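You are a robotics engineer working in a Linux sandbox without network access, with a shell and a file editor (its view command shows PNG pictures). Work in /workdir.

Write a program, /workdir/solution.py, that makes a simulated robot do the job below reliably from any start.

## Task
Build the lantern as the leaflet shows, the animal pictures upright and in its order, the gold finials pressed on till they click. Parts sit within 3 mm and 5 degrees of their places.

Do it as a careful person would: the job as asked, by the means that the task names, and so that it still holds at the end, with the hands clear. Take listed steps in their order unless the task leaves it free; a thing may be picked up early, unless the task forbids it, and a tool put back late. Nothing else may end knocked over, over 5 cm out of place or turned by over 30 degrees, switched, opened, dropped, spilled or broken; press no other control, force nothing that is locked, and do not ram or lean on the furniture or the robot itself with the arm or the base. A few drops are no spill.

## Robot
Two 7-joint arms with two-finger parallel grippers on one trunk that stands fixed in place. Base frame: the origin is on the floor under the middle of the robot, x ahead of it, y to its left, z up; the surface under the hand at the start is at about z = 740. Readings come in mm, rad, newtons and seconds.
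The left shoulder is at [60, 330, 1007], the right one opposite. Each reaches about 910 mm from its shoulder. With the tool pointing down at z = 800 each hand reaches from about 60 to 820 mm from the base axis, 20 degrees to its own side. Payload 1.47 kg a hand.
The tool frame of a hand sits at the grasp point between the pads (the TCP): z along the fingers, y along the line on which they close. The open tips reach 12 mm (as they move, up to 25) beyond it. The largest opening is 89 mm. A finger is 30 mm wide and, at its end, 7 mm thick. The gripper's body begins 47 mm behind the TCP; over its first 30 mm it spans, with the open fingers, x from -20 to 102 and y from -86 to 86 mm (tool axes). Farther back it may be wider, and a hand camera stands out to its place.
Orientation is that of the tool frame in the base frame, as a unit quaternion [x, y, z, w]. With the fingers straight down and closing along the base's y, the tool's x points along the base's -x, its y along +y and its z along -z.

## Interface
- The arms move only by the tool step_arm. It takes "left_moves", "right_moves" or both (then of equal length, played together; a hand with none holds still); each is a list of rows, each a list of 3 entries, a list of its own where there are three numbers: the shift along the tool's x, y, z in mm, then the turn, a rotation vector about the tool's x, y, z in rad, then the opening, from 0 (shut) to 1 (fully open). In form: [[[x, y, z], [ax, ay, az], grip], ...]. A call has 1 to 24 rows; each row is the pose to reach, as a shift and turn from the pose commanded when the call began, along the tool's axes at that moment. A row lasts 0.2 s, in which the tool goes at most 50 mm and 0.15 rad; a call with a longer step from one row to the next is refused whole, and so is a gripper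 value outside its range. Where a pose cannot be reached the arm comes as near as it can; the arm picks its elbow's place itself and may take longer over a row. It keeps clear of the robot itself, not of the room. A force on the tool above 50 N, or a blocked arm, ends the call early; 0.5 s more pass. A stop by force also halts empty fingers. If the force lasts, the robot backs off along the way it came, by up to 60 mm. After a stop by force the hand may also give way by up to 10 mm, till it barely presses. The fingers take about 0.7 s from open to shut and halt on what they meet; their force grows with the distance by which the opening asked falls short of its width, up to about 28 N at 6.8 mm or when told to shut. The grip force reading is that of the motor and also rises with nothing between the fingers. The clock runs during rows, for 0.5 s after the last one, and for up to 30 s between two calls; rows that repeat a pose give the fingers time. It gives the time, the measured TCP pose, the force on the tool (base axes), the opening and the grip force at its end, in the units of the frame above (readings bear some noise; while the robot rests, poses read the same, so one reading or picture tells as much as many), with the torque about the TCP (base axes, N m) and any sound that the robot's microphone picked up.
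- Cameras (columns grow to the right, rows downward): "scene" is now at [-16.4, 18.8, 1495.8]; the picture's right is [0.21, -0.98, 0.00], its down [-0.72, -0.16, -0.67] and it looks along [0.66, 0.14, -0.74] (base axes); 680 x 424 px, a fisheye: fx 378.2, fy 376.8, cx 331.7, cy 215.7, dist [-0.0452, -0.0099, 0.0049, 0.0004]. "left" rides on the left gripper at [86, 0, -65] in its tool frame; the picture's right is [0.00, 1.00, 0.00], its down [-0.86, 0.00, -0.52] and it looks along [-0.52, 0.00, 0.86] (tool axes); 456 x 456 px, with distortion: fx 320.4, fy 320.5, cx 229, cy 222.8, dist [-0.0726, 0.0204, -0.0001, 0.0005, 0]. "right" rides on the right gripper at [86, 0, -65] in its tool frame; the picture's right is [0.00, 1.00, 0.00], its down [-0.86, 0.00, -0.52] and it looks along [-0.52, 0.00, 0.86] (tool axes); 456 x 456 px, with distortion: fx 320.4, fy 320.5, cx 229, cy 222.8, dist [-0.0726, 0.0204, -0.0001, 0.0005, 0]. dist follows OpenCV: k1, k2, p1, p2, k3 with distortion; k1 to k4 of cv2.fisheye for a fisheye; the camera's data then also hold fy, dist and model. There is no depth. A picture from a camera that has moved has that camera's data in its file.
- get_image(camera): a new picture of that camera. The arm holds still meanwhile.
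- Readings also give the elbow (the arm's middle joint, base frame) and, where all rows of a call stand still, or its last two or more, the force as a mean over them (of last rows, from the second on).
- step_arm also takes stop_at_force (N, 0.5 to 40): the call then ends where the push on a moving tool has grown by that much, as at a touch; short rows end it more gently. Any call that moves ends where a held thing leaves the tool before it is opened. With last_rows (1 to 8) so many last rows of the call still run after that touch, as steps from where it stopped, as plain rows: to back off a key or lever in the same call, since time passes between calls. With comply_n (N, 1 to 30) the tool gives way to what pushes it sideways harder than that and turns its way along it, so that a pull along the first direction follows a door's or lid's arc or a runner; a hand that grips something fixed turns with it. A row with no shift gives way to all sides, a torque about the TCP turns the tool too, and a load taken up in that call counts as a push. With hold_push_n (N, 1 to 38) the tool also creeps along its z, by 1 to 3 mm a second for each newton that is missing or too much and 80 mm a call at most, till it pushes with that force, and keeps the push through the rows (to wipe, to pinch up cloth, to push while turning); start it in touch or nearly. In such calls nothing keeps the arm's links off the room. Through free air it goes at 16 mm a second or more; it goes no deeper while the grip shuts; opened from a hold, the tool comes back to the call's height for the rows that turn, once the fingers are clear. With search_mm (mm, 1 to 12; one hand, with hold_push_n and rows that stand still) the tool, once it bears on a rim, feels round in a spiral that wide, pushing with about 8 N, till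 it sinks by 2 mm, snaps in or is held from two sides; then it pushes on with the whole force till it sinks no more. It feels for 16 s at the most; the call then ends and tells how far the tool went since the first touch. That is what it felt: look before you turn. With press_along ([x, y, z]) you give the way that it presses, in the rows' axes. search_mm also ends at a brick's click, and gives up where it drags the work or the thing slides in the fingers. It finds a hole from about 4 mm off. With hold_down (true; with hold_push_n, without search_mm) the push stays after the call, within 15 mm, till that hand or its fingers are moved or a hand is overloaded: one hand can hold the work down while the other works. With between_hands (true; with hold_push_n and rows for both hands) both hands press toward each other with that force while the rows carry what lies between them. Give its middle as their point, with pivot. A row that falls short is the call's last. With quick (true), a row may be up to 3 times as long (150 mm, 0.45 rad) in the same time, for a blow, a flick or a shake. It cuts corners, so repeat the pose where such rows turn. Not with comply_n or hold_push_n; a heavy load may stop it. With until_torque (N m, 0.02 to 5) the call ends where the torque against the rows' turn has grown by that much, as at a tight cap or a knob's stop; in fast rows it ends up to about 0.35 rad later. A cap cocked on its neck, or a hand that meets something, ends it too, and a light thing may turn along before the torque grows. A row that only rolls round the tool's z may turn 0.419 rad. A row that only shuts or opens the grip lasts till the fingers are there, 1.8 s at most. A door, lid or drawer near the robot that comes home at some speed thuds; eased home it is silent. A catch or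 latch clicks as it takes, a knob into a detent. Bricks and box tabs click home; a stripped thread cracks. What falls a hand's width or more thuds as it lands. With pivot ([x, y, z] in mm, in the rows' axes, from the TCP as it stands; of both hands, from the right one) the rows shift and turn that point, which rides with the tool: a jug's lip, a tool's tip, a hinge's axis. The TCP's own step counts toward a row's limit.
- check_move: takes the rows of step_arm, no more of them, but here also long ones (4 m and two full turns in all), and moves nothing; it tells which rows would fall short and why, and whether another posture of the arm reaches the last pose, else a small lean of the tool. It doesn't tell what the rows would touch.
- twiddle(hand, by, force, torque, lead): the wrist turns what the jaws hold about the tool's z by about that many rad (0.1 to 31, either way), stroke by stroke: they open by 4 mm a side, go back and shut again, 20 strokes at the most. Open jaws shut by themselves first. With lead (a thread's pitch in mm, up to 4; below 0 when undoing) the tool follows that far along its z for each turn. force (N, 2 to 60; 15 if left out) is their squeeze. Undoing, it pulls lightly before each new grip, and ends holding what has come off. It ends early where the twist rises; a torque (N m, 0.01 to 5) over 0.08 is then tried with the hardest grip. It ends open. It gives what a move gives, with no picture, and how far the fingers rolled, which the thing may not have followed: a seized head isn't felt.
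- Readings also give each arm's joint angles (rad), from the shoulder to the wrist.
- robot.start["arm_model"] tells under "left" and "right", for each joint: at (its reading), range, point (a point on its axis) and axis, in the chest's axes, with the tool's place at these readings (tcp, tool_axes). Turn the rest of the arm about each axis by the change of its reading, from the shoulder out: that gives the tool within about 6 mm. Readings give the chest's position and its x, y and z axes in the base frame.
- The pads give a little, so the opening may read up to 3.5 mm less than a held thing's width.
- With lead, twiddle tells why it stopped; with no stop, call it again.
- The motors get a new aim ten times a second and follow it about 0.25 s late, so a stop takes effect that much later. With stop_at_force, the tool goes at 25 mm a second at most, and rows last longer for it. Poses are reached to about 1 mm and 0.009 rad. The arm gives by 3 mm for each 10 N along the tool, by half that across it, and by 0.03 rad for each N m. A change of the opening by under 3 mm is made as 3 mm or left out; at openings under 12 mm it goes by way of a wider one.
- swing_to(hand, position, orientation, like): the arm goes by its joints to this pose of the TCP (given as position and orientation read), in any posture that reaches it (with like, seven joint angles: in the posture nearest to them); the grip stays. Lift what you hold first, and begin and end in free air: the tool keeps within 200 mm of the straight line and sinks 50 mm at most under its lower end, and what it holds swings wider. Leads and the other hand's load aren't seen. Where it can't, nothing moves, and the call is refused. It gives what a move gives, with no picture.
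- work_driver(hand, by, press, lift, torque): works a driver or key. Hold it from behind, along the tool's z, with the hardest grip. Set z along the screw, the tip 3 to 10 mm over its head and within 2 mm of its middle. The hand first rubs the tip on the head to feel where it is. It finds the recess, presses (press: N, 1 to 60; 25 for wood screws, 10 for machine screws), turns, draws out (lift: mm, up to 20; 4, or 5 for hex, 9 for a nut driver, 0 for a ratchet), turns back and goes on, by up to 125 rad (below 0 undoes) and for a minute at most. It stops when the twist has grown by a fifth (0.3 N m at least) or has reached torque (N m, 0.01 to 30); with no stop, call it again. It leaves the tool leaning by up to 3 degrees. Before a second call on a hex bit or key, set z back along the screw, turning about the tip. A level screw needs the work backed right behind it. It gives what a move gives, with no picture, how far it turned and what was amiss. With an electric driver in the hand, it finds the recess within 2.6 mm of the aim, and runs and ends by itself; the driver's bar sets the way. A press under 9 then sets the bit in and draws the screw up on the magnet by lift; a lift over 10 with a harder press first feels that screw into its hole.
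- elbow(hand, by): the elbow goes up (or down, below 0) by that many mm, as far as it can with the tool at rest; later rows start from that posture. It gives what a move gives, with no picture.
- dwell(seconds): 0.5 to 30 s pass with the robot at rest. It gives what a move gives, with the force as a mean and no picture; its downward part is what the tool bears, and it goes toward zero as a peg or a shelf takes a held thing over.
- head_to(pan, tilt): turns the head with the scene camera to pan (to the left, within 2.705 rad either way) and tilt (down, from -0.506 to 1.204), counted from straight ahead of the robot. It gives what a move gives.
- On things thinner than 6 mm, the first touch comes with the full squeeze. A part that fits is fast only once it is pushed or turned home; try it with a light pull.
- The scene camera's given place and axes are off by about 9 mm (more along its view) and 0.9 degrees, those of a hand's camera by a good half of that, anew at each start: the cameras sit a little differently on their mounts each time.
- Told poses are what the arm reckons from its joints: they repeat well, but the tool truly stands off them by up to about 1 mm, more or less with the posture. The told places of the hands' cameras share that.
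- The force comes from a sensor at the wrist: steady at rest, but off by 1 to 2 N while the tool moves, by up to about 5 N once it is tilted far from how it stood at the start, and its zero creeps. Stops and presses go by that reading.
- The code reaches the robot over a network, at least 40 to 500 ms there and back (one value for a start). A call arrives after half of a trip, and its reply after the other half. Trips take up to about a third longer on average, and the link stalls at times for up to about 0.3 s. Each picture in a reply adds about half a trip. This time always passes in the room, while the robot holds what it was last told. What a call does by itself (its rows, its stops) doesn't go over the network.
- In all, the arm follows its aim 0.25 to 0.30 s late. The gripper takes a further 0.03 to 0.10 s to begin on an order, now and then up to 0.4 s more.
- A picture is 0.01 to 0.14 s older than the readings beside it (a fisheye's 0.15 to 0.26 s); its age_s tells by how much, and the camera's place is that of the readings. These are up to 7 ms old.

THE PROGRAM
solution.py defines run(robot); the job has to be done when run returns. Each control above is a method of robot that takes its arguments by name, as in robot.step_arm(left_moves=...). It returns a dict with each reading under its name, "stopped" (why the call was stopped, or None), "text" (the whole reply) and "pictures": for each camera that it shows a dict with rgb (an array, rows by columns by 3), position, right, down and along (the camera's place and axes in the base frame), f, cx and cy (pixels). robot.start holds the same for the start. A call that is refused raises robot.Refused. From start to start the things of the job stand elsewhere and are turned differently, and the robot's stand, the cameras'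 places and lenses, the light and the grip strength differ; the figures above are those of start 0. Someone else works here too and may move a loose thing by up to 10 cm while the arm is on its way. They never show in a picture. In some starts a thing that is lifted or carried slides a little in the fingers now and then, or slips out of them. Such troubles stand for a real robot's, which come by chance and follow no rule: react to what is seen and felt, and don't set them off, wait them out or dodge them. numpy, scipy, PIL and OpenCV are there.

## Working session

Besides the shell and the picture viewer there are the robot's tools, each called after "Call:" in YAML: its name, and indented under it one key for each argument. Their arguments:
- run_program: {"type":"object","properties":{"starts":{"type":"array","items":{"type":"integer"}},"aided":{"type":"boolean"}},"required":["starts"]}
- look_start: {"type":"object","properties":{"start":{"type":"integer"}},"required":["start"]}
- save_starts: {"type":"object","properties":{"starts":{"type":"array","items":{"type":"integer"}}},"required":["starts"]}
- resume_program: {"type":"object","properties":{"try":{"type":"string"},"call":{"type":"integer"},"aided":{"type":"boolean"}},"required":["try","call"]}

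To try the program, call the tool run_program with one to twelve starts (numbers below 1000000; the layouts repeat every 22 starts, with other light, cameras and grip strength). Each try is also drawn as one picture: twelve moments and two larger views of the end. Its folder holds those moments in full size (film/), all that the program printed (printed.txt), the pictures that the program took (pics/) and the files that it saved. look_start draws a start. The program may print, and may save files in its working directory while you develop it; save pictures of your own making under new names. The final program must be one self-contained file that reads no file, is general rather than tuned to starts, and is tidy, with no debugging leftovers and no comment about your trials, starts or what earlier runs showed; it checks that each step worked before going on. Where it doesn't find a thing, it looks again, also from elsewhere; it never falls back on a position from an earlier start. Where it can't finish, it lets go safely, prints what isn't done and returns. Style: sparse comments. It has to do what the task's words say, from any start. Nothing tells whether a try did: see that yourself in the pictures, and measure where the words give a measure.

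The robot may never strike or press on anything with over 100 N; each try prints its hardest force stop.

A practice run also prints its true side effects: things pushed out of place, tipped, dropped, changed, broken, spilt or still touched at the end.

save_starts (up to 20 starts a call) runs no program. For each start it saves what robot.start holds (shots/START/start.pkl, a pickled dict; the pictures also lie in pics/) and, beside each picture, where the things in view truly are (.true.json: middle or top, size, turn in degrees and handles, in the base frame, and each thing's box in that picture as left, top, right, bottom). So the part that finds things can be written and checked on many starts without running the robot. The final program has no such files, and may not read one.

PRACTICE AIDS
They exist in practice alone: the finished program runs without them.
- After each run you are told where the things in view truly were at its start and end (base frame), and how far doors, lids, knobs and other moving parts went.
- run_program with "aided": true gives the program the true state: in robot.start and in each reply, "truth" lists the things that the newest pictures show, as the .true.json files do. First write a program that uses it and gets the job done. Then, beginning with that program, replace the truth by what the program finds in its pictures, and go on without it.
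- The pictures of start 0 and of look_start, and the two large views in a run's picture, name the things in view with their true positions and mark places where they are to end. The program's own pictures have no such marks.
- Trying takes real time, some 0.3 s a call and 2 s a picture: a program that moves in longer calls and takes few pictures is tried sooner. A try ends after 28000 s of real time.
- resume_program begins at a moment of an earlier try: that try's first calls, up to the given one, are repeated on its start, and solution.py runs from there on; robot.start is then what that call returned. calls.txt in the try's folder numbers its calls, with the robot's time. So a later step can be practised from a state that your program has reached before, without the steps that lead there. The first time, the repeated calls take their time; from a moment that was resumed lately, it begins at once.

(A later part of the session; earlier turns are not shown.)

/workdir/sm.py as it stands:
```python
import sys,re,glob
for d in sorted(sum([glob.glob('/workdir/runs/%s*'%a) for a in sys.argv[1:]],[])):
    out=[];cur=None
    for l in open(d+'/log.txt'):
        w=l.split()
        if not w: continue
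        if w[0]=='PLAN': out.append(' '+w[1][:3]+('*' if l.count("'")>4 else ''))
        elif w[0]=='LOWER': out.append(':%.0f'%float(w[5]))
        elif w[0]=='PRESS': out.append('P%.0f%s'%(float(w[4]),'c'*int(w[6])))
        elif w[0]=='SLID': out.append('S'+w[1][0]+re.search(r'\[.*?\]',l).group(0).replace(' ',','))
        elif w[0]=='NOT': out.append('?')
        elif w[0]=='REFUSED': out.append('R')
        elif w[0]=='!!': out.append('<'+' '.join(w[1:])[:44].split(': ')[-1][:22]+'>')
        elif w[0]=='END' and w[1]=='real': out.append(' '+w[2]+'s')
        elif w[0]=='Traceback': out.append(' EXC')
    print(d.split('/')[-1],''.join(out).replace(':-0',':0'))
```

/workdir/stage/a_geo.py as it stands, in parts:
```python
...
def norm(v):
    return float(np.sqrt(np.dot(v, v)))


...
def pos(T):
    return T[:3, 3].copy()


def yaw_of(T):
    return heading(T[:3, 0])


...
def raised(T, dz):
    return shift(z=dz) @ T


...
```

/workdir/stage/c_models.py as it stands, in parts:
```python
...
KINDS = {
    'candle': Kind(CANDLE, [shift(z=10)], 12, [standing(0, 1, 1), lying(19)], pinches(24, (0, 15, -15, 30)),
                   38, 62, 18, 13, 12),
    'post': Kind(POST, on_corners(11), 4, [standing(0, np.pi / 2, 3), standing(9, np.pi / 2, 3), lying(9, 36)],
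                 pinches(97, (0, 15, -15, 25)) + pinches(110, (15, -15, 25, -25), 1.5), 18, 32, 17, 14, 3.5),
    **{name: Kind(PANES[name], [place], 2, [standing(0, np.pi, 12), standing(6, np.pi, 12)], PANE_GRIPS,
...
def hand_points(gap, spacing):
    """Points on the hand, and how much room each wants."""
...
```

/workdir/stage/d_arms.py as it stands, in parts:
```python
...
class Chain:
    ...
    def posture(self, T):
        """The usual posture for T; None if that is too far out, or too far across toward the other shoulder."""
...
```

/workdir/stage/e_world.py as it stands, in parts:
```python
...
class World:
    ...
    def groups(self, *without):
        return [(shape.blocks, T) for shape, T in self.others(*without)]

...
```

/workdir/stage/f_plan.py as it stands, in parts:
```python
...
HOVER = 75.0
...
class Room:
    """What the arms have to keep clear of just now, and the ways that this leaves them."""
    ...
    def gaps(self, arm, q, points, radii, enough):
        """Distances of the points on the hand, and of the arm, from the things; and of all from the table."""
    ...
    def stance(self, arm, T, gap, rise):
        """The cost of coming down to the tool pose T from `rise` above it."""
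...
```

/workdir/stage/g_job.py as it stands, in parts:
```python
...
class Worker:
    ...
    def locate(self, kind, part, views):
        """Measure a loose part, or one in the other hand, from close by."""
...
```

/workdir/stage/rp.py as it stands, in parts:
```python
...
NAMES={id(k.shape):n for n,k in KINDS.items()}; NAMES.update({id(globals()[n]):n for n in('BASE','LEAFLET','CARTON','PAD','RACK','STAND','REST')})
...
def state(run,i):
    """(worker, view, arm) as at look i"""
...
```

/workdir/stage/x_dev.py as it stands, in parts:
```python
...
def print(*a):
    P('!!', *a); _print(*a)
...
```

Call:
run_program:
  starts: [6617,6620,6621,6601,6602,6603,6604,6605,6606,6607,6608,6609]

```text
start 6617: the program ran to its end; ended at 1257 s after 593 calls; force stops 0; side effects: none; picture: runs/039_start6617/film.png
truly, at the start (base frame, mm): electric candle middle [315.0, -26.0, 778.0], turned -156.0 degrees; grooved post middle [693.0, 270.0, 828.0], turned -95.0 degrees; grooved post middle [688.0, 220.0, 828.0], turned -95.0 degrees; grooved post middle [684.0, 170.0, 828.0], turned -95.0 degrees; grooved post middle [679.0, 120.0, 828.0], turned -95.0 degrees; rabbit pane middle [652.0, 538.0, 794.0], turned -92.0 degrees; fret rail middle [452.0, -237.0, 751.0], turned 135.0 degrees; dog pane middle [649.0, 418.0, 794.0], turned -92.0 degrees; fret rail middle [376.0, -322.0, 751.0], turned 110.0 degrees; cat pane middle [662.0, -201.0, 794.0], turned -88.0 degrees; fret rail middle [443.0, -117.0, 751.0], turned -24.0 degrees; bear pane middle [665.0, -321.0, 794.0], turned -88.0 degrees; fret rail middle [589.0, -364.0, 751.0], turned 101.0 degrees; top frame middle [410.0, 250.0, 761.0], turned -66.0 degrees; lantern roof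 middle [396.0, 437.0, 770.0], turned 80.0 degrees; gold finial middle [608.0, -244.0, 749.0], turned 168.0 degrees
truly, at the end (base frame, mm): grooved post middle [488.0, -2.0, 830.0], turned 180.0 degrees; grooved post middle [488.0, 102.0, 830.0], turned -180.0 degrees; grooved post middle [592.0, -2.0, 830.0], turned 180.0 degrees; grooved post middle [592.0, 102.0, 830.0], turned -180.0 degrees; rabbit pane middle [488.0, 50.0, 816.0], turned -90.0 degrees; fret rail middle [488.0, 50.0, 875.0], turned -90.0 degrees; top frame middle [540.0, 50.0, 892.0], turned 90.0 degrees; lantern roof middle [540.0, 50.0, 920.0], turned 0.0 degrees; gold finial middle [592.0, -2.0, 910.0], turned -60.0 degrees; gold finial middle [488.0, 102.0, 910.0], turned 135.0 degrees; gold finial middle [592.0, 102.0, 910.0], turned 61.0 degrees; gold finial middle [488.0, -2.0, 910.0], turned -139.0 degrees; pane stand middle [664.0, -261.0, 750.0], turned -88.0 degrees
finial: it lies otherwise than it seemed
the lantern is built

start 6620: the program ran to its end; ended at 1245 s after 617 calls; force stops 0; side effects: none; picture: runs/039_start6620/film.png
truly, at the start (base frame, mm): electric candle middle [420.0, -62.0, 778.0], turned 97.0 degrees; grooved post middle [738.0, 350.0, 828.0], turned -93.0 degrees; grooved post middle [736.0, 300.0, 828.0], turned -93.0 degrees; grooved post middle [734.0, 250.0, 828.0], turned -93.0 degrees; grooved post middle [731.0, 200.0, 828.0], turned -93.0 degrees; rabbit pane middle [645.0, 527.0, 794.0], turned -86.0 degrees; fret rail middle [731.0, 63.0, 751.0], turned -27.0 degrees; dog pane middle [654.0, 408.0, 794.0], turned -86.0 degrees; fret rail middle [509.0, -60.0, 751.0], turned -48.0 degrees; cat pane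 middle [663.0, -150.0, 794.0], turned -90.0 degrees; fret rail middle [665.0, -36.0, 751.0], turned -140.0 degrees; bear pane middle [663.0, -270.0, 794.0], turned -90.0 degrees; fret rail middle [582.0, -100.0, 751.0], turned 99.0 degrees; top frame middle [497.0, 308.0, 761.0], turned -74.0 degrees; lantern roof middle [340.0, 424.0, 770.0], turned -105.0 degrees; gold finial middle [590.0, -216.0, 749.0], turned -15.0 degrees
truly, at the end (base frame, mm): grooved post middle [488.0, 152.0, 830.0], turned 180.0 degrees; grooved post middle [592.0, 48.0, 830.0], turned 180.0 degrees; grooved post middle [592.0, 152.0, 830.0], turned -180.0 degrees; grooved post middle [488.0, 48.0, 830.0], turned -1.0 degrees; rabbit pane middle [488.0, 100.0, 816.0], turned -90.0 degrees; fret rail middle [488.0, 100.0, 875.0], turned 90.0 degrees; top frame middle [540.0, 100.0, 892.0], turned 0.0 degrees; lantern roof middle [540.0, 99.0, 920.0], turned -180.0 degrees; gold finial middle [488.0, 48.0, 910.0], turned -136.0 degrees; gold finial middle [592.0, 152.0, 910.0], turned 29.0 degrees; gold finial middle [488.0, 152.0, 910.0], turned 134.0 degrees; gold finial middle [593.0, 48.0, 910.0], turned -91.0 degrees
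candle: it went astray
bear: it went astray
finial: it lies otherwise than it seemed
the lantern is built

start 6621: the program ran to its end; ended at 1262 s after 622 calls; force stops 0; side effects: none; picture: runs/039_start6621/film.png
truly, at the start (base frame, mm): electric candle middle [715.0, 111.0, 778.0], turned -142.0 degrees; grooved post middle [685.0, 346.0, 828.0], turned -82.0 degrees; grooved post middle [692.0, 297.0, 828.0], turned -82.0 degrees; grooved post middle [698.0, 247.0, 828.0], turned -82.0 degrees; grooved post middle [705.0, 198.0, 828.0], turned -82.0 degrees; rabbit pane middle [656.0, 588.0, 794.0], turned -97.0 degrees; fret rail middle [343.0, -80.0, 751.0], turned 13.0 degrees; dog pane middle [642.0, 469.0, 794.0], turned -97.0 degrees; fret rail middle [720.0, -72.0, 751.0], turned 105.0 degrees; cat pane middle [601.0, -81.0, 794.0], turned -106.0 degrees; fret rail middle [604.0, -350.0, 751.0], turned -145.0 degrees; bear pane middle [569.0, -196.0, 794.0], turned -106.0 degrees; fret rail middle [414.0, -193.0, 751.0], turned 163.0 degrees; top frame middle [530.0, 345.0, 761.0], turned -90.0 degrees; lantern roof middle [541.0, 549.0, 770.0], turned -174.0 degrees; gold finial middle [621.0, 304.0, 749.0], turned 85.0 degrees
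truly, at the end (base frame, mm): grooved post middle [488.0, 98.0, 830.0], turned -180.0 degrees; grooved post middle [488.0, 202.0, 830.0], turned 180.0 degrees; grooved post middle [593.0, 98.0, 830.0], turned -180.0 degrees; grooved post middle [592.0, 202.0, 830.0], turned -180.0 degrees; rabbit pane middle [488.0, 150.0, 816.0], turned -90.0 degrees; cat pane middle [593.0, 150.0, 816.0], turned 90.0 degrees; fret rail middle [488.0, 150.0, 875.0], turned 90.0 degrees; top frame middle [541.0, 150.0, 892.0], turned 0.0 degrees; lantern roof middle [541.0, 150.0, 920.0], turned -180.0 degrees; gold finial middle [592.0, 202.0, 910.0], turned 60.0 degrees; gold finial middle [593.0, 98.0, 910.0], turned -70.0 degrees; gold finial middle [488.0, 202.0, 910.0], turned 154.0 degrees; gold finial middle [488.0, 98.0, 910.0], turned -146.0 degrees; pane stand middle [582.0, -137.0, 750.0], turned -106.0 degrees
finial: it lies otherwise than it seemed
finial: it lies otherwise than it seemed
the lantern is built

start 6601: the program ran to its end; ended at 1302 s after 579 calls; force stops 0; side effects: none; picture: runs/039_start6601/film.png
truly, at the start (base frame, mm): electric candle middle [552.0, -326.0, 778.0], turned 57.0 degrees; grooved post middle [727.0, 304.0, 828.0], turned -105.0 degrees; grooved post middle [714.0, 256.0, 828.0], turned -105.0 degrees; grooved post middle [700.0, 208.0, 828.0], turned -105.0 degrees; grooved post middle [687.0, 160.0, 828.0], turned -105.0 degrees; rabbit pane middle [640.0, 612.0, 794.0], turned -93.0 degrees; fret rail middle [464.0, -51.0, 751.0], turned -131.0 degrees; dog pane middle [634.0, 493.0, 794.0], turned -93.0 degrees; fret rail middle [580.0, -138.0, 751.0], turned -113.0 degrees; cat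 pane middle [667.0, -152.0, 794.0], turned -86.0 degrees; fret rail middle [751.0, -229.0, 751.0], turned -83.0 degrees; bear pane middle [675.0, -272.0, 794.0], turned -86.0 degrees; fret rail middle [722.0, 29.0, 751.0], turned 145.0 degrees; top frame middle [475.0, 315.0, 761.0], turned -125.0 degrees; lantern roof middle [542.0, 543.0, 770.0], turned -174.0 degrees; gold finial middle [369.0, -54.0, 749.0], turned 16.0 degrees
truly, at the end (base frame, mm): grooved post middle [488.0, 48.0, 830.0], turned 180.0 degrees; grooved post middle [488.0, 152.0, 830.0], turned 180.0 degrees; grooved post middle [592.0, 48.0, 830.0], turned -180.0 degrees; grooved post middle [592.0, 152.0, 830.0], turned -180.0 degrees; rabbit pane middle [488.0, 100.0, 816.0], turned -90.0 degrees; fret rail middle [488.0, 100.0, 875.0], turned 90.0 degrees; top frame middle [540.0, 100.0, 892.0], turned 0.0 degrees; lantern roof middle [540.0, 100.0, 920.0], turned -179.0 degrees; gold finial middle [592.0, 152.0, 910.0], turned 62.0 degrees; gold finial middle [488.0, 152.0, 910.0], turned 133.0 degrees; gold finial middle [488.0, 48.0, 910.0], turned -150.0 degrees; gold finial middle [592.0, 48.0, 910.0], turned -91.0 degrees
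the lantern is built

start 6602: the program ran to its end; ended at 1291 s after 576 calls; force stops 0; side effects: none; picture: runs/039_start6602/film.png
truly, at the start (base frame, mm): electric candle middle [532.0, -170.0, 778.0], turned -104.0 degrees; grooved post middle [674.0, 440.0, 828.0], turned -76.0 degrees; grooved post middle [687.0, 392.0, 828.0], turned -76.0 degrees; grooved post middle [699.0, 343.0, 828.0], turned -76.0 degrees; grooved post middle [711.0, 295.0, 828.0], turned -76.0 degrees; rabbit pane middle [621.0, 714.0, 794.0], turned -77.0 degrees; fret rail middle [383.0, -38.0, 751.0], turned 113.0 degrees; dog pane middle [649.0, 597.0, 794.0], turned -77.0 degrees; fret rail middle [353.0, -155.0, 751.0], turned -93.0 degrees; cat pane middle [628.0, -46.0, 794.0], turned -78.0 degrees; fret rail middle [520.0, 14.0, 751.0], turned 178.0 degrees; bear pane middle [652.0, -164.0, 794.0], turned -78.0 degrees; fret rail middle [737.0, 72.0, 751.0], turned -86.0 degrees; top frame middle [548.0, 392.0, 761.0], turned -87.0 degrees; lantern roof middle [457.0, 577.0, 770.0], turned 60.0 degrees; gold finial middle [748.0, -111.0, 749.0], turned -165.0 degrees
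truly, at the end (base frame, mm): grooved post middle [488.0, 148.0, 830.0], turned 180.0 degrees; grooved post middle [488.0, 252.0, 830.0], turned -180.0 degrees; grooved post middle [592.0, 148.0, 830.0], turned 180.0 degrees; grooved post middle [592.0, 252.0, 830.0], turned 180.0 degrees; rabbit pane middle [488.0, 200.0, 816.0], turned -90.0 degrees; dog pane middle [541.0, 148.0, 816.0], turned 0.0 degrees; fret rail middle [488.0, 200.0, 875.0], turned -90.0 degrees; top frame middle [540.0, 200.0, 892.0], turned 180.0 degrees; lantern roof middle [540.0, 200.0, 920.0], turned -1.0 degrees; gold finial middle [489.0, 252.0, 910.0], turned 120.0 degrees; gold finial middle [488.0, 148.0, 910.0], turned -136.0 degrees; gold finial middle [592.0, 252.0, 910.0], turned 31.0 degrees; gold finial middle [592.0, 148.0, 910.0], turned -93.0 degrees
the lantern is built

start 6603: the program ran to its end; ended at 1501 s after 622 calls; force stops 0; side effects: none; picture: runs/039_start6603/film.png
truly, at the start (base frame, mm): electric candle middle [311.0, -202.0, 778.0], turned -8.0 degrees; grooved post middle [698.0, 324.0, 828.0], turned -90.0 degrees; grooved post middle [697.0, 274.0, 828.0], turned -90.0 degrees; grooved post middle [697.0, 224.0, 828.0], turned -90.0 degrees; grooved post middle [697.0, 174.0, 828.0], turned -90.0 degrees; rabbit pane middle [651.0, 586.0, 794.0], turned -103.0 degrees; fret rail middle [374.0, -22.0, 751.0], turned 80.0 degrees; dog pane middle [624.0, 469.0, 794.0], turned -103.0 degrees; fret rail middle [418.0, -210.0, 751.0], turned -98.0 degrees; cat pane middle [724.0, -166.0, 794.0], turned -86.0 degrees; fret rail middle [473.0, -47.0, 751.0], turned 38.0 degrees; bear pane middle [731.0, -286.0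, 794.0], turned -86.0 degrees; fret rail middle [588.0, -76.0, 751.0], turned -84.0 degrees; top frame middle [477.0, 298.0, 761.0], turned -75.0 degrees; lantern roof middle [457.0, 465.0, 770.0], turned 166.0 degrees; gold finial middle [661.0, 109.0, 749.0], turned -121.0 degrees
truly, at the end (base frame, mm): grooved post middle [488.0, 48.0, 830.0], turned 179.0 degrees; grooved post middle [488.0, 152.0, 830.0], turned -180.0 degrees; grooved post middle [592.0, 48.0, 830.0], turned 180.0 degrees; grooved post middle [592.0, 152.0, 830.0], turned -180.0 degrees; rabbit pane middle [488.0, 100.0, 816.0], turned -90.0 degrees; fret rail middle [488.0, 100.0, 875.0], turned 90.0 degrees; top frame middle [540.0, 100.0, 892.0], turned 0.0 degrees; lantern roof middle [540.0, 100.0, 920.0], turned 89.0 degrees; gold finial middle [488.0, 152.0, 910.0], turned 119.0 degrees; gold finial middle [592.0, 48.0, 910.0], turned -105.0 degrees; gold finial middle [488.0, 48.0, 910.0], turned -121.0 degrees; gold finial middle [592.0, 152.0, 910.0], turned 61.0 degrees
finial: it lies otherwise than it seemed
finial: it lies otherwise than it seemed
the lantern is built

start 6604: the program ran to its end; ended at 777 s after 417 calls; force stops 0; side effects: none; picture: runs/039_start6604/film.png
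truly, at the start (base frame, mm): electric candle middle [613.0, 51.0, 778.0], turned 92.0 degrees; grooved post middle [685.0, 442.0, 828.0], turned -90.0 degrees; grooved post middle [685.0, 392.0, 828.0], turned -90.0 degrees; grooved post middle [686.0, 342.0, 828.0], turned -90.0 degrees; grooved post middle [686.0, 292.0, 828.0], turned -90.0 degrees; rabbit pane middle [643.0, 670.0, 794.0], turned -90.0 degrees; fret rail middle [711.0, 177.0, 751.0], turned -35.0 degrees; dog pane middle [643.0, 550.0, 794.0], turned -90.0 degrees; fret rail middle [352.0, -140.0, 751.0], turned 83.0 degrees; cat pane middle [658.0, -82.0, 794.0], turned -85.0 degrees; fret rail middle [448.0, 8.0, 751.0], turned 107.0 degrees; bear pane middle [669.0, -202.0, 794.0], turned -85.0 degrees; fret rail middle [518.0, -16.0, 751.0], turned -110.0 degrees; top frame middle [513.0, 432.0, 761.0], turned -82.0 degrees; lantern roof middle [479.0, 588.0, 770.0], turned 60.0 degrees; gold finial middle [535.0, -123.0, 749.0], turned 42.0 degrees
truly, at the end (base frame, mm): electric candle middle [541.0, 200.0, 788.0], turned -114.0 degrees; grooved post middle [488.0, 148.0, 830.0], turned -180.0 degrees; grooved post middle [488.0, 252.0, 830.0], turned 180.0 degrees; grooved post middle [592.0, 148.0, 830.0], turned -180.0 degrees; grooved post middle [592.0, 252.0, 830.0], turned 180.0 degrees; rabbit pane middle [610.0, 414.0, 758.0], turned -87.0 degrees; fret rail middle [711.0, 177.0, 751.0], turned -35.0 degrees; dog pane middle [643.0, 550.0, 794.0], turned -90.0 degrees; fret rail middle [352.0, -140.0, 751.0], turned 83.0 degrees; cat pane middle [658.0, -82.0, 794.0], turned -85.0 degrees; fret rail middle [448.0, 8.0, 751.0], turned 107.0 degrees; bear pane middle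 [669.0, -202.0, 794.0], turned -85.0 degrees; fret rail middle [518.0, -16.0, 751.0], turned -110.0 degrees; top frame middle [513.0, 432.0, 761.0], turned -82.0 degrees; lantern roof middle [479.0, 588.0, 770.0], turned 60.0 degrees; gold finial middle [535.0, -123.0, 749.0], turned 42.0 degrees
rabbit: it went astray
rabbit: it went astray
rabbit: it went astray
rabbit: it went astray
rabbit: it went astray
rabbit: it went astray
rabbit: it went astray
rabbit: it went astray
rabbit: it went astray
rabbit: it went astray
giving up: it went astray
not built in: 1 x rabbit, 1 x dog, 1 x cat, 1 x bear, 4 x rail, 1 x frame, 4 x finial, 1 x roof

start 6605: the program ran to its end; ended at 1264 s after 599 calls; force stops 0; side effects: none; picture: runs/039_start6605/film.png
truly, at the start (base frame, mm): electric candle middle [701.0, 12.0, 778.0], turned 86.0 degrees; grooved post middle [705.0, 256.0, 828.0], turned -93.0 degrees; grooved post middle [703.0, 206.0, 828.0], turned -93.0 degrees; grooved post middle [700.0, 156.0, 828.0], turned -93.0 degrees; grooved post middle [698.0, 106.0, 828.0], turned -93.0 degrees; rabbit pane middle [615.0, 505.0, 794.0], turned -83.0 degrees; fret rail middle [292.0, -293.0, 751.0], turned -124.0 degrees; dog pane middle [630.0, 386.0, 794.0], turned -83.0 degrees; fret rail middle [581.0, -96.0, 751.0], turned -69.0 degrees; cat pane middle [718.0, -185.0, 794.0], turned -94.0 degrees; fret rail middle [386.0, 7.0, 751.0], turned 109.0 degrees; bear pane middle [710.0, -305.0, 794.0], turned -94.0 degrees; fret rail middle [520.0, -183.0, 751.0], turned -154.0 degrees; top frame middle [535.0, 236.0, 761.0], turned -94.0 degrees; lantern roof middle [389.0, 457.0, 770.0], turned -167.0 degrees; gold finial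 middle [326.0, 163.0, 749.0], turned -36.0 degrees
truly, at the end (base frame, mm): grooved post middle [488.0, -2.0, 830.0], turned -179.0 degrees; grooved post middle [488.0, 102.0, 830.0], turned 180.0 degrees; grooved post middle [592.0, -2.0, 830.0], turned 180.0 degrees; grooved post middle [592.0, 102.0, 830.0], turned -179.0 degrees; rabbit pane middle [489.0, 50.0, 816.0], turned -90.0 degrees; cat pane middle [593.0, 49.0, 816.0], turned -90.0 degrees; fret rail middle [488.0, 50.0, 875.0], turned 90.0 degrees; top frame middle [540.0, 50.0, 892.0], turned -180.0 degrees; lantern roof middle [541.0, 50.0, 920.0], turned -180.0 degrees; gold finial middle [593.0, -2.0, 910.0], turned -61.0 degrees; gold finial middle [488.0, 102.0, 910.0], turned 123.0 degrees; gold finial middle [488.0, -2.0, 910.0], turned -134.0 degrees; gold finial middle [592.0, 102.0, 910.0], turned 62.0 degrees
the lantern is built

start 6606: the program ran to its end; ended at 1293 s after 591 calls; force stops 0; side effects: none; picture: runs/039_start6606/film.png
truly, at the start (base frame, mm): electric candle middle [616.0, 11.0, 778.0], turned 173.0 degrees; grooved post middle [687.0, 397.0, 828.0], turned -95.0 degrees; grooved post middle [683.0, 347.0, 828.0], turned -95.0 degrees; grooved post middle [678.0, 298.0, 828.0], turned -95.0 degrees; grooved post middle [673.0, 248.0, 828.0], turned -95.0 degrees; rabbit pane middle [618.0, 637.0, 794.0], turned -88.0 degrees; fret rail middle [614.0, -350.0, 751.0], turned -16.0 degrees; dog pane middle [621.0, 517.0, 794.0], turned -88.0 degrees; fret rail middle [487.0, -113.0, 751.0], turned -100.0 degrees; cat pane middle [703.0, -67.0, 794.0], turned -97.0 degrees; fret rail middle [427.0, -38.0, 751.0], turned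 -61.0 degrees; bear pane middle [688.0, -186.0, 794.0], turned -97.0 degrees; fret rail middle [510.0, -205.0, 751.0], turned -147.0 degrees; top frame middle [445.0, 361.0, 761.0], turned -117.0 degrees; lantern roof middle [526.0, 591.0, 770.0], turned -76.0 degrees; gold finial middle [538.0, 29.0, 749.0], turned -121.0 degrees
truly, at the end (base frame, mm): grooved post middle [488.0, 98.0, 830.0], turned 179.0 degrees; grooved post middle [488.0, 202.0, 830.0], turned 180.0 degrees; grooved post middle [592.0, 98.0, 830.0], turned -180.0 degrees; grooved post middle [592.0, 202.0, 830.0], turned 180.0 degrees; rabbit pane middle [488.0, 150.0, 816.0], turned -90.0 degrees; fret rail middle [488.0, 150.0, 875.0], turned -91.0 degrees; cat pane middle [592.0, 150.0, 816.0], turned -90.0 degrees; top frame middle [540.0, 150.0, 892.0], turned 0.0 degrees; lantern roof middle [540.0, 150.0, 919.0], turned -91.0 degrees; gold finial middle [488.0, 202.0, 910.0], turned 139.0 degrees; gold finial middle [488.0, 98.0, 910.0], turned -133.0 degrees; gold finial middle [592.0, 202.0, 910.0], turned 62.0 degrees; gold finial middle [592.0, 98.0, 910.0], turned -106.0 degrees; frame rest middle [445.0, 361.0, 748.0], turned -117.0 degrees
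finial: it lies otherwise than it seemed
the lantern is built

start 6607: the program ran to its end; ended at 1450 s after 674 calls; force stops 0; side effects: none; picture: runs/039_start6607/film.png
truly, at the start (base frame, mm): electric candle middle [598.0, 5.0, 778.0], turned 122.0 degrees; grooved post middle [671.0, 368.0, 828.0], turned -87.0 degrees; grooved post middle [674.0, 318.0, 828.0], turned -87.0 degrees; grooved post middle [677.0, 268.0, 828.0], turned -87.0 degrees; grooved post middle [680.0, 218.0, 828.0], turned -87.0 degrees; rabbit pane middle [655.0, 607.0, 794.0], turned -96.0 degrees; fret rail middle [393.0, 16.0, 751.0], turned 24.0 degrees; dog pane middle [644.0, 487.0, 794.0], turned -96.0 degrees; fret rail middle [727.0, -107.0, 751.0], turned -82.0 degrees; cat pane middle [638.0, -101.0, 794.0], turned -99.0 degrees; fret rail middle [719.0, 120.0, 751.0], turned -157.0 degrees; bear pane middle [619.0, -219.0, 794.0], turned -99.0 degrees; fret rail middle [462.0, -126.0, 751.0], turned -30.0 degrees; top frame middle [454.0, 351.0, 761.0], turned -104.0 degrees; lantern roof middle [411.0, 573.0, 770.0], turned 148.0 degrees; gold finial middle [735.0, -269.0, 749.0], turned 29.0 degrees
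truly, at the end (base frame, mm): grooved post middle [488.0, 98.0, 830.0], turned 180.0 degrees; grooved post middle [488.0, 202.0, 830.0], turned -180.0 degrees; grooved post middle [592.0, 98.0, 830.0], turned -180.0 degrees; grooved post middle [592.0, 202.0, 830.0], turned -180.0 degrees; rabbit pane middle [488.0, 151.0, 816.0], turned -90.0 degrees; cat pane middle [592.0, 150.0, 816.0], turned -90.0 degrees; fret rail middle [488.0, 151.0, 875.0], turned -90.0 degrees; top frame middle [540.0, 150.0, 892.0], turned 0.0 degrees; lantern roof middle [540.0, 150.0, 920.0], turned 90.0 degrees; gold finial middle [488.0, 202.0, 910.0], turned 135.0 degrees; gold finial middle [488.0, 98.0, 910.0], turned 104.0 degrees; gold finial middle [592.0, 98.0, 910.0], turned -107.0 degrees; gold finial middle [592.0, 202.0, 910.0], turned 30.0 degrees; frame rest middle [455.0, 351.0, 748.0], turned -104.0 degrees; pane stand middle [620.0, -158.0, 750.0], turned -98.0 degrees
rail: the fingers missed it
rail: it went astray
finial: it lies otherwise than it seemed
finial: it had to be fetched out to get a straight grip
finial: it lies otherwise than it seemed
finial: it went astray
the lantern is built

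start 6608: the program ran to its end; ended at 1499 s after 697 calls; force stops 0; side effects: none; picture: runs/039_start6608/film.png
truly, at the start (base frame, mm): electric candle middle [726.0, -118.0, 778.0], turned 12.0 degrees; grooved post middle [726.0, 393.0, 828.0], turned -105.0 degrees; grooved post middle [713.0, 345.0, 828.0], turned -105.0 degrees; grooved post middle [700.0, 296.0, 828.0], turned -105.0 degrees; grooved post middle [687.0, 248.0, 828.0], turned -105.0 degrees; rabbit pane middle [636.0, 629.0, 794.0], turned -81.0 degrees; fret rail middle [802.0, -184.0, 751.0], turned 72.0 degrees; dog pane middle [654.0, 510.0, 794.0], turned -81.0 degrees; fret rail middle [581.0, -246.0, 751.0], turned 179.0 degrees; cat pane middle [647.0, -31.0, 794.0], turned -104.0 degrees; fret rail middle [354.0, 135.0, 751.0], turned -94.0 degrees; bear pane middle [617.0, -147.0, 794.0], turned -104.0 degrees; fret rail middle [487.0, -204.0, 751.0], turned 106.0 degrees; top frame middle [526.0, 350.0, 761.0], turned -108.0 degrees; lantern roof middle [507.0, 515.0, 770.0], turned 167.0 degrees; gold finial middle [501.0, -310.0, 749.0], turned 44.0 degrees
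truly, at the end (base frame, mm): grooved post middle [488.0, 98.0, 830.0], turned 179.0 degrees; grooved post middle [488.0, 202.0, 830.0], turned -180.0 degrees; grooved post middle [592.0, 98.0, 830.0], turned -180.0 degrees; grooved post middle [592.0, 202.0, 830.0], turned -180.0 degrees; rabbit pane middle [488.0, 149.0, 816.0], turned -89.0 degrees; fret rail middle [488.0, 149.0, 875.0], turned -90.0 degrees; top frame middle [540.0, 150.0, 892.0], turned 0.0 degrees; lantern roof middle [541.0, 150.0, 920.0], turned 90.0 degrees; gold finial middle [593.0, 98.0, 910.0], turned -91.0 degrees; gold finial middle [488.0, 98.0, 910.0], turned -151.0 degrees; gold finial middle [488.0, 202.0, 910.0], turned 151.0 degrees; gold finial middle [592.0, 202.0, 910.0], turned 61.0 degrees
rabbit: it went astray
rail: the fingers missed it
rail: it went astray
finial: it lies otherwise than it seemed
the lantern is built

start 6609: the program ran to its end; ended at 1596 s after 834 calls; force stops 0; side effects: none; picture: runs/039_start6609/film.png
truly, at the start (base frame, mm): electric candle middle [430.0, -212.0, 778.0], turned -99.0 degrees; grooved post middle [751.0, 362.0, 828.0], turned -97.0 degrees; grooved post middle [745.0, 313.0, 828.0], turned -97.0 degrees; grooved post middle [740.0, 263.0, 828.0], turned -97.0 degrees; grooved post middle [734.0, 214.0, 828.0], turned -97.0 degrees; rabbit pane middle [660.0, 641.0, 794.0], turned -93.0 degrees; fret rail middle [571.0, -122.0, 751.0], turned -71.0 degrees; dog pane middle [654.0, 521.0, 794.0], turned -93.0 degrees; fret rail middle [641.0, -155.0, 751.0], turned -89.0 degrees; cat pane middle [731.0, -89.0, 794.0], turned -75.0 degrees; fret rail middle [739.0, 107.0, 751.0], turned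 -46.0 degrees; bear pane middle [762.0, -205.0, 794.0], turned -75.0 degrees; fret rail middle [524.0, -182.0, 751.0], turned 92.0 degrees; top frame middle [501.0, 365.0, 761.0], turned -75.0 degrees; lantern roof middle [408.0, 530.0, 770.0], turned 66.0 degrees; gold finial middle [633.0, -342.0, 749.0], turned -173.0 degrees
truly, at the end (base frame, mm): grooved post middle [538.0, 98.0, 830.0], turned -90.0 degrees; grooved post middle [538.0, 202.0, 830.0], turned 0.0 degrees; grooved post middle [642.0, 202.0, 830.0], turned 0.0 degrees; grooved post middle [642.0, 98.0, 830.0], turned 0.0 degrees; rabbit pane middle [538.0, 150.0, 816.0], turned -90.0 degrees; cat pane middle [643.0, 150.0, 816.0], turned 90.0 degrees; fret rail middle [538.0, 150.0, 875.0], turned 90.0 degrees; top frame middle [590.0, 150.0, 892.0], turned 180.0 degrees; lantern roof middle [590.0, 150.0, 920.0], turned 0.0 degrees; gold finial middle [643.0, 98.0, 910.0], turned 75.0 degrees; gold finial middle [538.0, 202.0, 910.0], turned 137.0 degrees; gold finial middle [538.0, 98.0, 910.0], turned -89.0 degrees; gold finial middle [642.0, 202.0, 910.0], turned 72.0 degrees
bear: it lies otherwise than it seemed
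bear: no grip reaches it
bear: no grip reaches it
bear: it lies otherwise than it seemed
bear: no grip reaches it
bear: no grip reaches it
finial: it lies otherwise than it seemed
finial: it lies otherwise than it seemed
finial: it went astray
finial: it lies otherwise than it seemed
finial: it went astray
finial: it went astray
finial: it went astray
finial: it went astray
the lantern is built
```

```bash
cd /workdir && cp -r stage old/v6; python3 sm.py 039 | cut -c1-760; grep -v "^   " runs/039_start6604/log.txt | sed -n '/PLAN rabbit/,$p' | head -24 | cut -c1-150
```

```text
039_start6601  can:0 pos:0 pos:16 pos:0 pos:0 rab:2 dog:3P-1 cat:5P-0 bea:0 rai:0 rai:0 rai:0 rai:0 fra:0 fin:1P-0c fin:2P-0c fin:1P-1c fin*:0:1P-1c roo:0<the lantern is built> 2143s
039_start6602  can:0 pos:0 pos:14SF[11.7,18.2]:0 pos:14 pos:14 rab:0 dog:0 cat:0 bea:0 rai:0 rai:0 rai:0 rai:0 fra:0 fin:1P-0c fin:1P-1c fin*:0:1P-0c fin*:0:1P-1c roo:0<the lantern is built> 2121s
039_start6603  can:0 pos:0 pos:16 pos:14SF[13.7,20.3]:0 pos:14 rab:0 dog:0 cat:0 bea:0 rai:0 rai:0 rai:0 rai:0 fra:0 fin<it lies otherwise than> fin:2P-0c fin*:0:2P-0c fin*:0:2P-1c fin*<it lies otherwise than> fin*:0:1P-1c roo:1<the lantern is built> 2324s
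039_start6604  can:0 pos:0 pos:15 pos:29SF[18.8,27.6]:30:14ST[21.2,11.9]P-1 pos:2 rab<it went astray> rab<it went astray> rab<it went astray> rab<it went astray> rab<it went astray> rab<it went astray> rab<it went astray> rab<it went astray> rab<it went astray> rab<it went astray><it went astray><1 x rabbit, 1 x dog, 1> 1336s
039_start6605  can:1 pos:0 pos:15 pos:15SF[13.6,17.6]:0 pos:15SF[13.1,17.6]:0 rab:0 dog:0 cat:0 bea:0 rai:-1 rai:0 rai:22:23:0 rai:22:0 fra:0 fin:1P-0c fin:1P-1c fin*:0:1P-0c fin*:0:1P-1c roo:-2<the lantern is built> 2104s
039_start6606  can:0 pos:0 pos:2 pos:14 pos:2 rab:0 dog:0 cat:0 bea:0 rai:0 rai:0 rai:0 rai:0 fra:0 fin:1P-0c fin<it lies otherwise than> fin*:0:2P-0c fin*:0:2P-0c fin*:0:1P-0c roo:0<the lantern is built> 2152s
039_start6607  can:-1 pos:28ST[21.2,16.7]P-0 pos:14 pos:0 pos:18SF[14.6,18.3]:19:2 rab:0 dog:0 cat:0 bea:0 rai<the fingers missed it> rai<it went astray>R rai:0 rai:0 rai:0 rai:0 fra:0 fin*:0:1P-0c fin*:0:1P-0c fin*<it lies otherwise than> fin:1P-0c fin*:2<it had to be fetched o> fin<it lies otherwise than> fin<it went astray> finR:1P-1c roo:1<the lantern is built> 2264s
039_start6608  can:15SF[35.5,74.5]:16:0 pos:15SF[12.1,16.8]:0 pos:14 pos:34SF[23.,,23.4]:35:32:18ST[22.1,17.9]P-0 pos:1 rab<it went astray> rab:0 dog:0 cat:6P-0 bea:142:142:5 rai:24:2 rai:0 rai:0 rai<the fingers missed it> rai<it went astray> rai:0 fra:0 fin:2P-0c fin*:0:1P-0c fin*:0:1P0c fin*<it lies otherwise than> fin*:0:1P-0c roo:1<the lantern is built> 2330s
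039_start6609  can:0 pos:14 pos:14SF[12.1,18.3]:17:0 pos:0 pos:15 rab:24P-0 dog:0 cat*:0 bea*<it lies otherwise than><no grip reaches it><no grip reaches it> bea*<it lies otherwise than><no grip reaches it><no grip reaches it> bea*R:1 rai:-1 rai:0 rai:0 rai:-1 fra:1 finR:1P-1c fin*<it lies otherwise than> fin:1P0c fin*<it lies otherwise than> fin*:0<it went astray> fin*<it lies otherwise than> fin<it went astray> fin<it went astray> fin<it went astray> fin*:0:2P0c fin<it went astray> fin:1P0c roo:1<the lantern is built> 2478s
039_start6617  can:0 pos:0 pos:0 pos:14 pos:2 rab:0 dog:0 cat:0 bea:0 rai:0 rai:0 rai:0 rai:22:0 fra:0 fin:1P-1c fin<it lies otherwise than> fin:2P-1c fin*:1:1P-0c fin*:0:1P-1c roo:1<the lantern is built> 2121s
039_start6620  can<it went astray> can:0 pos:0 pos:15 pos:15 pos:15 rab:1 dog:33P-1 cat:0 bea<it went astray> bea:0 rai:23:23:0 rai:2 rai:0 rai:0 fra:1 fin:1P-0c fin:0P-1c fin*:0:1P-1c fin*<it lies otherwise than> fin:2P-0c roo:0<the lantern is built> 2124s
039_start6621  can:3P-1 pos:15SF[16.4,21.6]:0 pos:14 pos:0 pos:2 rab:0 dog:0 cat:0 bea:5 rai:3P-1 rai:0 rai:0 rai:0 fra:0 fin<it lies otherwise than> fin:2P-0c fin:1P-0c fin<it lies otherwise than> fin*:0:2P-0c fin*:0:3P-0c roo:1<the lantern is built> 2213s
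PLAN rabbit [639. 669.] -> [487. 200.] ['l0:0.0', 'l0:0.0'] 0s call 190 real 894
 look 36 left call 196
 look 37 left call 199
 FIT refine rabbit 0.85 241 moved [4.  0.2 0.2] deg [-2.9  0.   0.8] swell 0.98 
 FIT refine rabbit 0.89 388 moved [-0.1  0.3  0. ] deg [-0.2  0.   0. ] swell 0.09 
!! rabbit: it went astray
 look 38 left call 209
 look 39 left call 212
 find rabbit [('0.16', 575, 413)]
 find rabbit [('0.13', 576, 414)]
PLAN rabbit [575. 413.] -> [487. 200.] ['l0:0.0', 'l0:0.0'] 0s call 212 real 931
 look 40 left call 216
 look 41 left call 219
 FIT refine rabbit 0.13 36 moved [-4.3  4.2  0. ] deg [-0.4  0.  -6.4] swell 0.06 
 FIT refine rabbit 0.27 126 moved [-0.2 -0.3 -0. ] deg [-0.1 -0.   0.1] swell -0.00 
 FIT refine rabbit 0.40 106 moved [-0.1 -9.4 -2.7] deg [ 1.9 11.4  4.8] swell -0.03 
 FIT refine rabbit 0.53 176 moved [-0.2  1.2 -0.2] deg [ 0.3 -0.8 -0.1] swell 0.03 
!! rabbit: it went astray
 look 42 left call 223
 look 43 left call 226
 find rabbit [('0.14', 567, 420)]
 find rabbit [('0.14', 567, 421)]
PLAN rabbit [567. 420.] -> [487. 200.] ['l2:1.4', 'l2:0.0'] 0s call 226 real 955
 look 44 left call 230
```

```bash
cd /workdir && grep -v "^   " runs/039_start6609/log.txt | sed -n '/PLAN bear/,/PLAN rail/p' | cut -c1-150 | head -60
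```

```text
PLAN bear [ 761. -206.] -> [591. 202.] ['r9:6.5', 'r9:0.0', 'l2:0.5', 'l2:0.8'] 3s call 300 real 1148
 look 51 right call 307
 look 52 right call 310
 FIT refine bear 0.96 309 moved [ 1.4  0.4 -0.1] deg [-3.   0.  -0.7] swell -0.22 
 FIT refine bear 0.97 362 moved [-0.1  0.1 -0. ] deg [ 0.1  0.  -0. ] swell -0.16 
!! bear: it lies otherwise than it seemed
!! bear: no grip reaches it
!! bear: no grip reaches it
 look 53 right call 315
 look 54 right call 318
 find bear [('0.34', 760, -206)]
 find bear [('0.34', 760, -205)]
PLAN bear [ 760. -206.] -> [591. 202.] ['r12:8.4', 'r12:0.0', 'l11:0.0', 'l11:7.4'] 7s call 318 real 1186
 look 55 right call 322
 look 56 right call 325
 FIT refine bear 0.79 213 moved [ 2.4  1.4 -0.1] deg [-3.2 -0.  -0. ] swell -0.15 
 FIT refine bear 0.86 274 moved [ 0.2 -0.2 -0. ] deg [ 0.1 -0.   0.2] swell -0.13 
 FIT refine bear 0.99 284 moved [-3.  -0.7  6.8] deg [-3.  -0.3 -0.1] swell -0.26 
 FIT refine bear 0.90 318 moved [ 0.3 -0.6 -0.9] deg [0.1 0.  0.1] swell -0.12 
!! bear: it lies otherwise than it seemed
!! bear: no grip reaches it
!! bear: no grip reaches it
 look 57 right call 330
 look 58 right call 333
 find bear [('0.35', 760, -206)]
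 find bear [('0.34', 760, -207)]
PLAN bear [ 760. -206.] -> [591. 202.] ['r9:9.9', 'r9:0.0', 'l2:0.5', 'l2:0.8'] 4s call 333 real 1219
 look 59 right call 337
 look 60 right call 340
 FIT refine bear 0.82 258 moved [ 2.7  0.7 -0.1] deg [-3.  -0.  -0.1] swell -0.10 
 FIT refine bear 0.75 294 moved [ 0.  -0.4 -0. ] deg [ 0.1 -0.   0. ] swell -0.13 
 FIT refine bear 0.94 313 moved [-2.4 -1.   6.2] deg [-3.   0.5 -0. ] swell -0.13 
 FIT refine bear 0.98 369 moved [-0.1  0.3 -0.4] deg [ 0.2 -0.6 -0. ] swell -0.08 
 REFUSED swing_to it found no way there; nothing moved
 look 61 left call 353
 look 62 left call 356
 FIT refine bear 0.87 304 moved [ 0.7 -0.9 -1. ] deg [-0.  -1.4 -0. ] swell -0.39 
 FIT refine bear 0.98 407 moved [ 0.1 -0.1  0. ] deg [ 0.  -0.3  0.1] swell -0.24 
 FIT refine bear 0.86 301 moved [ 0.7 -0.9 -0.9] deg [-0.  -1.4 -0. ] swell -0.39 
 FIT refine bear 0.97 406 moved [ 0.1 -0.1  0. ] deg [ 0.  -0.3  0.1] swell -0.24 
 look 63 left call 367
 LANTERN 0.91 373 [-0.1 -0.1  0.1] 0.04 deg swell 0.20 -> [590.5 150.3] 0.04
 LOWER bear from 157 short 0.7 off [ 0.1 -0.4]
 look 64 left call 375
 LANTERN 0.93 581 [-0.3  0.1  0.4] -0.05 deg swell 0.14 -> [590.2 150.4] -0.01
 FIT shows bear 0.87 80 moved [ 0.  -0.3  0. ] deg [0.2 0.  0. ] swell 0.00 
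PLAN rail [ 524. -183.] -> [538. 150.] ['l0:0.0', 'l0:0.0'] 2s call 375 real 1342
```

```bash
cd /workdir && grep -v "^   " runs/039_start6609/log.txt | sed -n '/PLAN finial/,$p' | grep -v "^ look [0-9]* scene\|LANTERN\|PRESS" | cut -c1-130 | sed -n 10,95p
```

```text
 look 83 right call 525
 FIT refine finial 0.53 31 moved [-4.8 -1.5 -0. ] deg [175.9  -0.    0. ] swell -0.10 
 FIT refine finial 0.63 37 moved [ 0.1 -0.9 -0. ] deg [-0.5  0.   0. ] swell -0.02 
!! finial: it lies otherwise than it seemed
PLAN finial [698.  29.] -> [537. 202.] ['l5:1.3', 'l5:1.2'] 6s call 525 real 1780
 look 84 left call 534
 FIT refine finial 0.85 55 moved [ 1.8  1.8 -0. ] deg [-5.1  0.   0. ] swell -0.30 
 FIT refine finial 0.84 55 moved [ 0.  0. -0.] deg [-1.2  0.   0. ] swell -0.25 
 look 85 left call 544
 LOWER finial from 28 short 1.2 off [ 1. -0.]
 look 86 left call 562
PLAN finial [ 629. -304.] -> [641. 203.] ['r8:3.5', 'r8:0.0', 'l2:0.0', 'l2:3.6'] 8s call 562 real 1889
 look 87 right call 568
 FIT refine finial 0.95 56 moved [ 0.2  0.2 -0. ] deg [-5.1 -0.  -0. ] swell -0.58 
 FIT refine finial 0.67 38 moved [-0.4 -0.1 -0. ] deg [-0.1  0.  -0. ] swell -0.34 
!! finial: it lies otherwise than it seemed
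PLAN finial [ 621. -343.] -> [641. 203.] ['r9:4.0', 'r9:0.0', 'l2:0.0', 'l2:3.6'] 7s call 568 real 1909
 look 88 right call 573
 FIT refine finial 0.73 44 moved [-1.4  0.9 -0. ] deg [1.8 0.  0. ] swell -0.51 
 FIT refine finial 0.59 34 moved [-0.8  0.9 -0. ] deg [ 0.3 -0.   0. ] swell -0.24 
 LOWER finial from 37 short 0.3 off [0.1 0.2]
 look 89 left call 594
 FIT refine finial 0.89 59 moved [ 2.7 -0.7 -0. ] deg [-1.1  0.  -0. ] swell -0.61 
 FIT refine finial 0.61 38 moved [-0.6  0.6 -0. ] deg [ 0.2 -0.   0. ] swell -0.31 
!! finial: it went astray
 look 90 left call 604
 look 91 left call 607
 find finial [('0.45', 467, 43)]
 find finial [('0.32', 468, 56)]
PLAN finial [467.  43.] -> [641. 203.] ['l4:0.6', 'l4:0.0', 'l2:0.0', 'l2:3.6'] 16s call 607 real 2002
 look 92 left call 612
 look 93 left call 615
 FIT refine finial 0.93 117 moved [-1.8 -3.  -0. ] deg [164.9  -0.    0. ] swell -0.76 
 FIT refine finial 0.90 115 moved [-0.  0. -0.] deg [-0.5  0.   0. ] swell -0.70 
 FIT refine finial 0.89 111 moved [ 0.1 -0.5 -1.2] deg [ 0.2 -0.3 -0.4] swell -0.62 
 FIT refine finial 0.82 102 moved [ 0.1 -0.3 -0.9] deg [-0.   0.3  0. ] swell -0.45 
!! finial: it lies otherwise than it seemed
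 look 94 right call 623
 look 95 right call 626
 find finial [('0.62', 628, -304)]
 find finial [('0.23', 637, -300)]
 look 96 left call 632
 look 97 left call 635
 find finial [('0.40', 468, 45)]
 find finial [('0.41', 469, 55)]
PLAN finial [469.  55.] -> [641.  99.] ['r2:3.7', 'r2:3.6'] 5s call 635 real 2052
 look 98 right call 642
 look 99 right call 645
 FIT refine finial 0.28 39 moved [ 4.4 -2.   0. ] deg [ 0.   0.  -0.5] swell -0.02 
 FIT refine finial 0.29 42 moved [ 0.1 -0.1 -0. ] deg [0.  0.  0.1] swell 0.02 
 FIT refine finial 0.26 32 moved [-6.8  3.5  0.4] deg [-15.2 -29.8  -0.2] swell -0.08 
 FIT refine finial 0.30 38 moved [-0.1  0.2 -0.5] deg [-0.  -0.6  0. ] swell -0.03 
!! finial: it went astray
 look 100 left call 652
 look 101 left call 656
 find finial [('0.39', 469, 42)]
 find finial [('0.40', 468, 53)]
PLAN finial [468.  53.] -> [641. 203.] ['l2:4.4', 'l2:3.6'] 4s call 656 real 2089
 look 102 left call 662
 look 103 left call 665
 FIT refine finial 0.25 35 moved [ 5.9 -1.1  0. ] deg [0.  0.  0.1] swell 0.00 
 FIT refine finial 0.31 40 moved [ 0.3 -0.1  0. ] deg [ 0.  0. -0.] swell 0.02 
 FIT refine finial 0.43 58 moved [-5.5  6.1 -1.1] deg [-24.3 -28.6   1.9] swell 0.03 
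 FIT refine finial 0.46 62 moved [ 0.3  0.2 -0.2] deg [-1.1 -1.8 -0.1] swell -0.05 
!! finial: it went astray
 look 104 left call 670
 look 105 left call 673
 find finial [('0.35', 467, 43)]
 find finial [('0.40', 468, 56)]
PLAN finial [468.  56.] -> [641.  99.] ['r5:5.1', 'r5:2.8'] 3s call 673 real 2116
 look 106 right call 679
 look 107 right call 682
 FIT refine finial 0.29 40 moved [ 4.7 -2.5  0. ] deg [ 0.   0.  -0.7] swell -0.02 
 FIT refine finial 0.31 42 moved [ 0.2 -0.5 -0. ] deg [ 0.   0.  -0.1] swell 0.01 
 FIT refine finial 0.28 35 moved [-8.1  4.2  1.5] deg [-12.6 -26.9   1.3] swell -0.18 
 FIT refine finial 0.35 46 moved [ 0.   0.2 -0.5] deg [-0.   0.1 -0.1] swell 0.01 
!! finial: it went astray
 look 108 left call 689
 look 109 left call 693
 find finial [('0.41', 468, 42)]
 find finial [('0.42', 468, 54)]
PLAN finial [ 628. -304.] -> [641. 203.] ['r0:0.7', 'r0:0.0', 'l2:0.0', 'l2:3.6'] 5s call 693 real 2152
 look 110 right call 699
 look 111 right call 702
 FIT refine finial 0.95 121 moved [ 0.5 -0.3 -0.1] deg [-7.  0. -0.] swell -0.91 
 FIT refine finial 0.90 115 moved [ 0.  -0.1 -0. ] deg [-0.4 -0.  -0. ] swell -0.82 
```

```bash
cd /workdir/stage && cat > t26.py <<'EOF'
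from rp import *
w,v,a=state('039_start6609',53); kind=KINDS['bear']; p=[t for t in w.world.things if t.shape is kind.shape]
w,v,a=state('039_start6609',52); p=[t for t in w.world.things if t.shape is kind.shape][0]
views=[state('039_start6609',i)[1] for i in (51,52)]
T=w.locate(kind,p,views); print(pos(p.T),np.degrees(yaw_of(p.T)),pos(T),np.degrees(yaw_of(T)))
room=Room(w.world,w.bot.arms,w.world.groups(p)); arm=w.bot.arms[1]
for k,(cost,grip) in enumerate(kind.grips):
    o=[]
    for S in kind.turns:
        tool=T@S@grip; q=arm.chain.posture(raised(tool,HOVER)); q0=arm.chain.posture(tool)
        o.append('%s/%s c%.1f'%(None if q is None else q[[3,6]].round(2).tolist(),None if q0 is None else q0[[3,6]].round(2).tolist(),room.stance(arm,tool,kind.opening,HOVER)))
        if q0 is not None: o.append('gap%.1f'%room.gaps(arm,q0,*hand_points(28,6),12)[0].min())
    print(k,'%.1f'%cost,pos(grip),'pitch %.0f'%np.degrees(np.arctan2(grip[0,2],-grip[2,2])),*o)
print([(NAMES[id(t.shape)],pos(t.T)[:2].round().tolist()) for t in w.world.things if norm(t.middle-p.middle)<260])
EOF
python3 t26.py
```

```text
[ 760.9 -205.8  746. ] 105.19935742745584 [ 764.5 -204.7  746. ] 104.48785330031595
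0 0.0 [ 0.  0. 85.] pitch 0 None/[0.66, -1.65] cinf gap12.0 None/[0.66, 1.49] cinf gap12.0
1 1.2 [-3.9  0.  87.5] pitch 15 None/None cinf None/[0.71, 1.64] cinf gap12.0
2 1.5 [10.  0. 87.] pitch 0 None/[0.67, -1.63] cinf gap12.0 None/[0.63, 1.48] cinf gap12.0
3 2.2 [ 3.9 -0.  87.5] pitch -15 None/[0.71, -1.5] cinf gap12.0 None/None cinf
4 2.2 [ 8.1  0.  93.5] pitch 15 None/None cinf None/[0.7, 1.62] cinf gap12.0
5 3.1 [ 5.7  0.  94.2] pitch 25 None/None cinf None/[0.69, 1.72] cinf gap12.0
6 3.3 [12.6 -0.  88.9] pitch -10 None/[0.7, -1.54] cinf gap12.0 None/None cinf
7 3.8 [-11.1  -0.   95.5] pitch -15 None/[0.69, -1.52] cinf gap12.0 None/None cinf
8 4.2 [23.9 -0.  99.5] pitch -15 None/[0.67, -1.48] cinf gap12.0 None/None cinf
9 4.8 [43.6 -0.  88.9] pitch -45 None/None cinf None/None cinf
10 6.0 [39.5 -0.  98.2] pitch -30 None/None cinf None/None cinf
11 6.8 [ 16.6  -0.  102.9] pitch -10 None/[0.66, -1.54] cinf gap12.0 None/None cinf
12 8.5 [ 49.5  -0.  102.2] pitch -30 None/None cinf None/None cinf
[('LEAFLET', [843.0, -72.0]), ('CARTON', [920.0, -406.0]), ('bear', [761.0, -206.0]), ('STAND', [746.0, -148.0]), ('rail', [641.0, -155.0]), ('rail', [524.0, -183.0]), ('rail', [571.0, -122.0]), ('finial', [629.0, -304.0]), ('finial', [621.0, -343.0]), ('finial', [680.0, 22.0])]
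```

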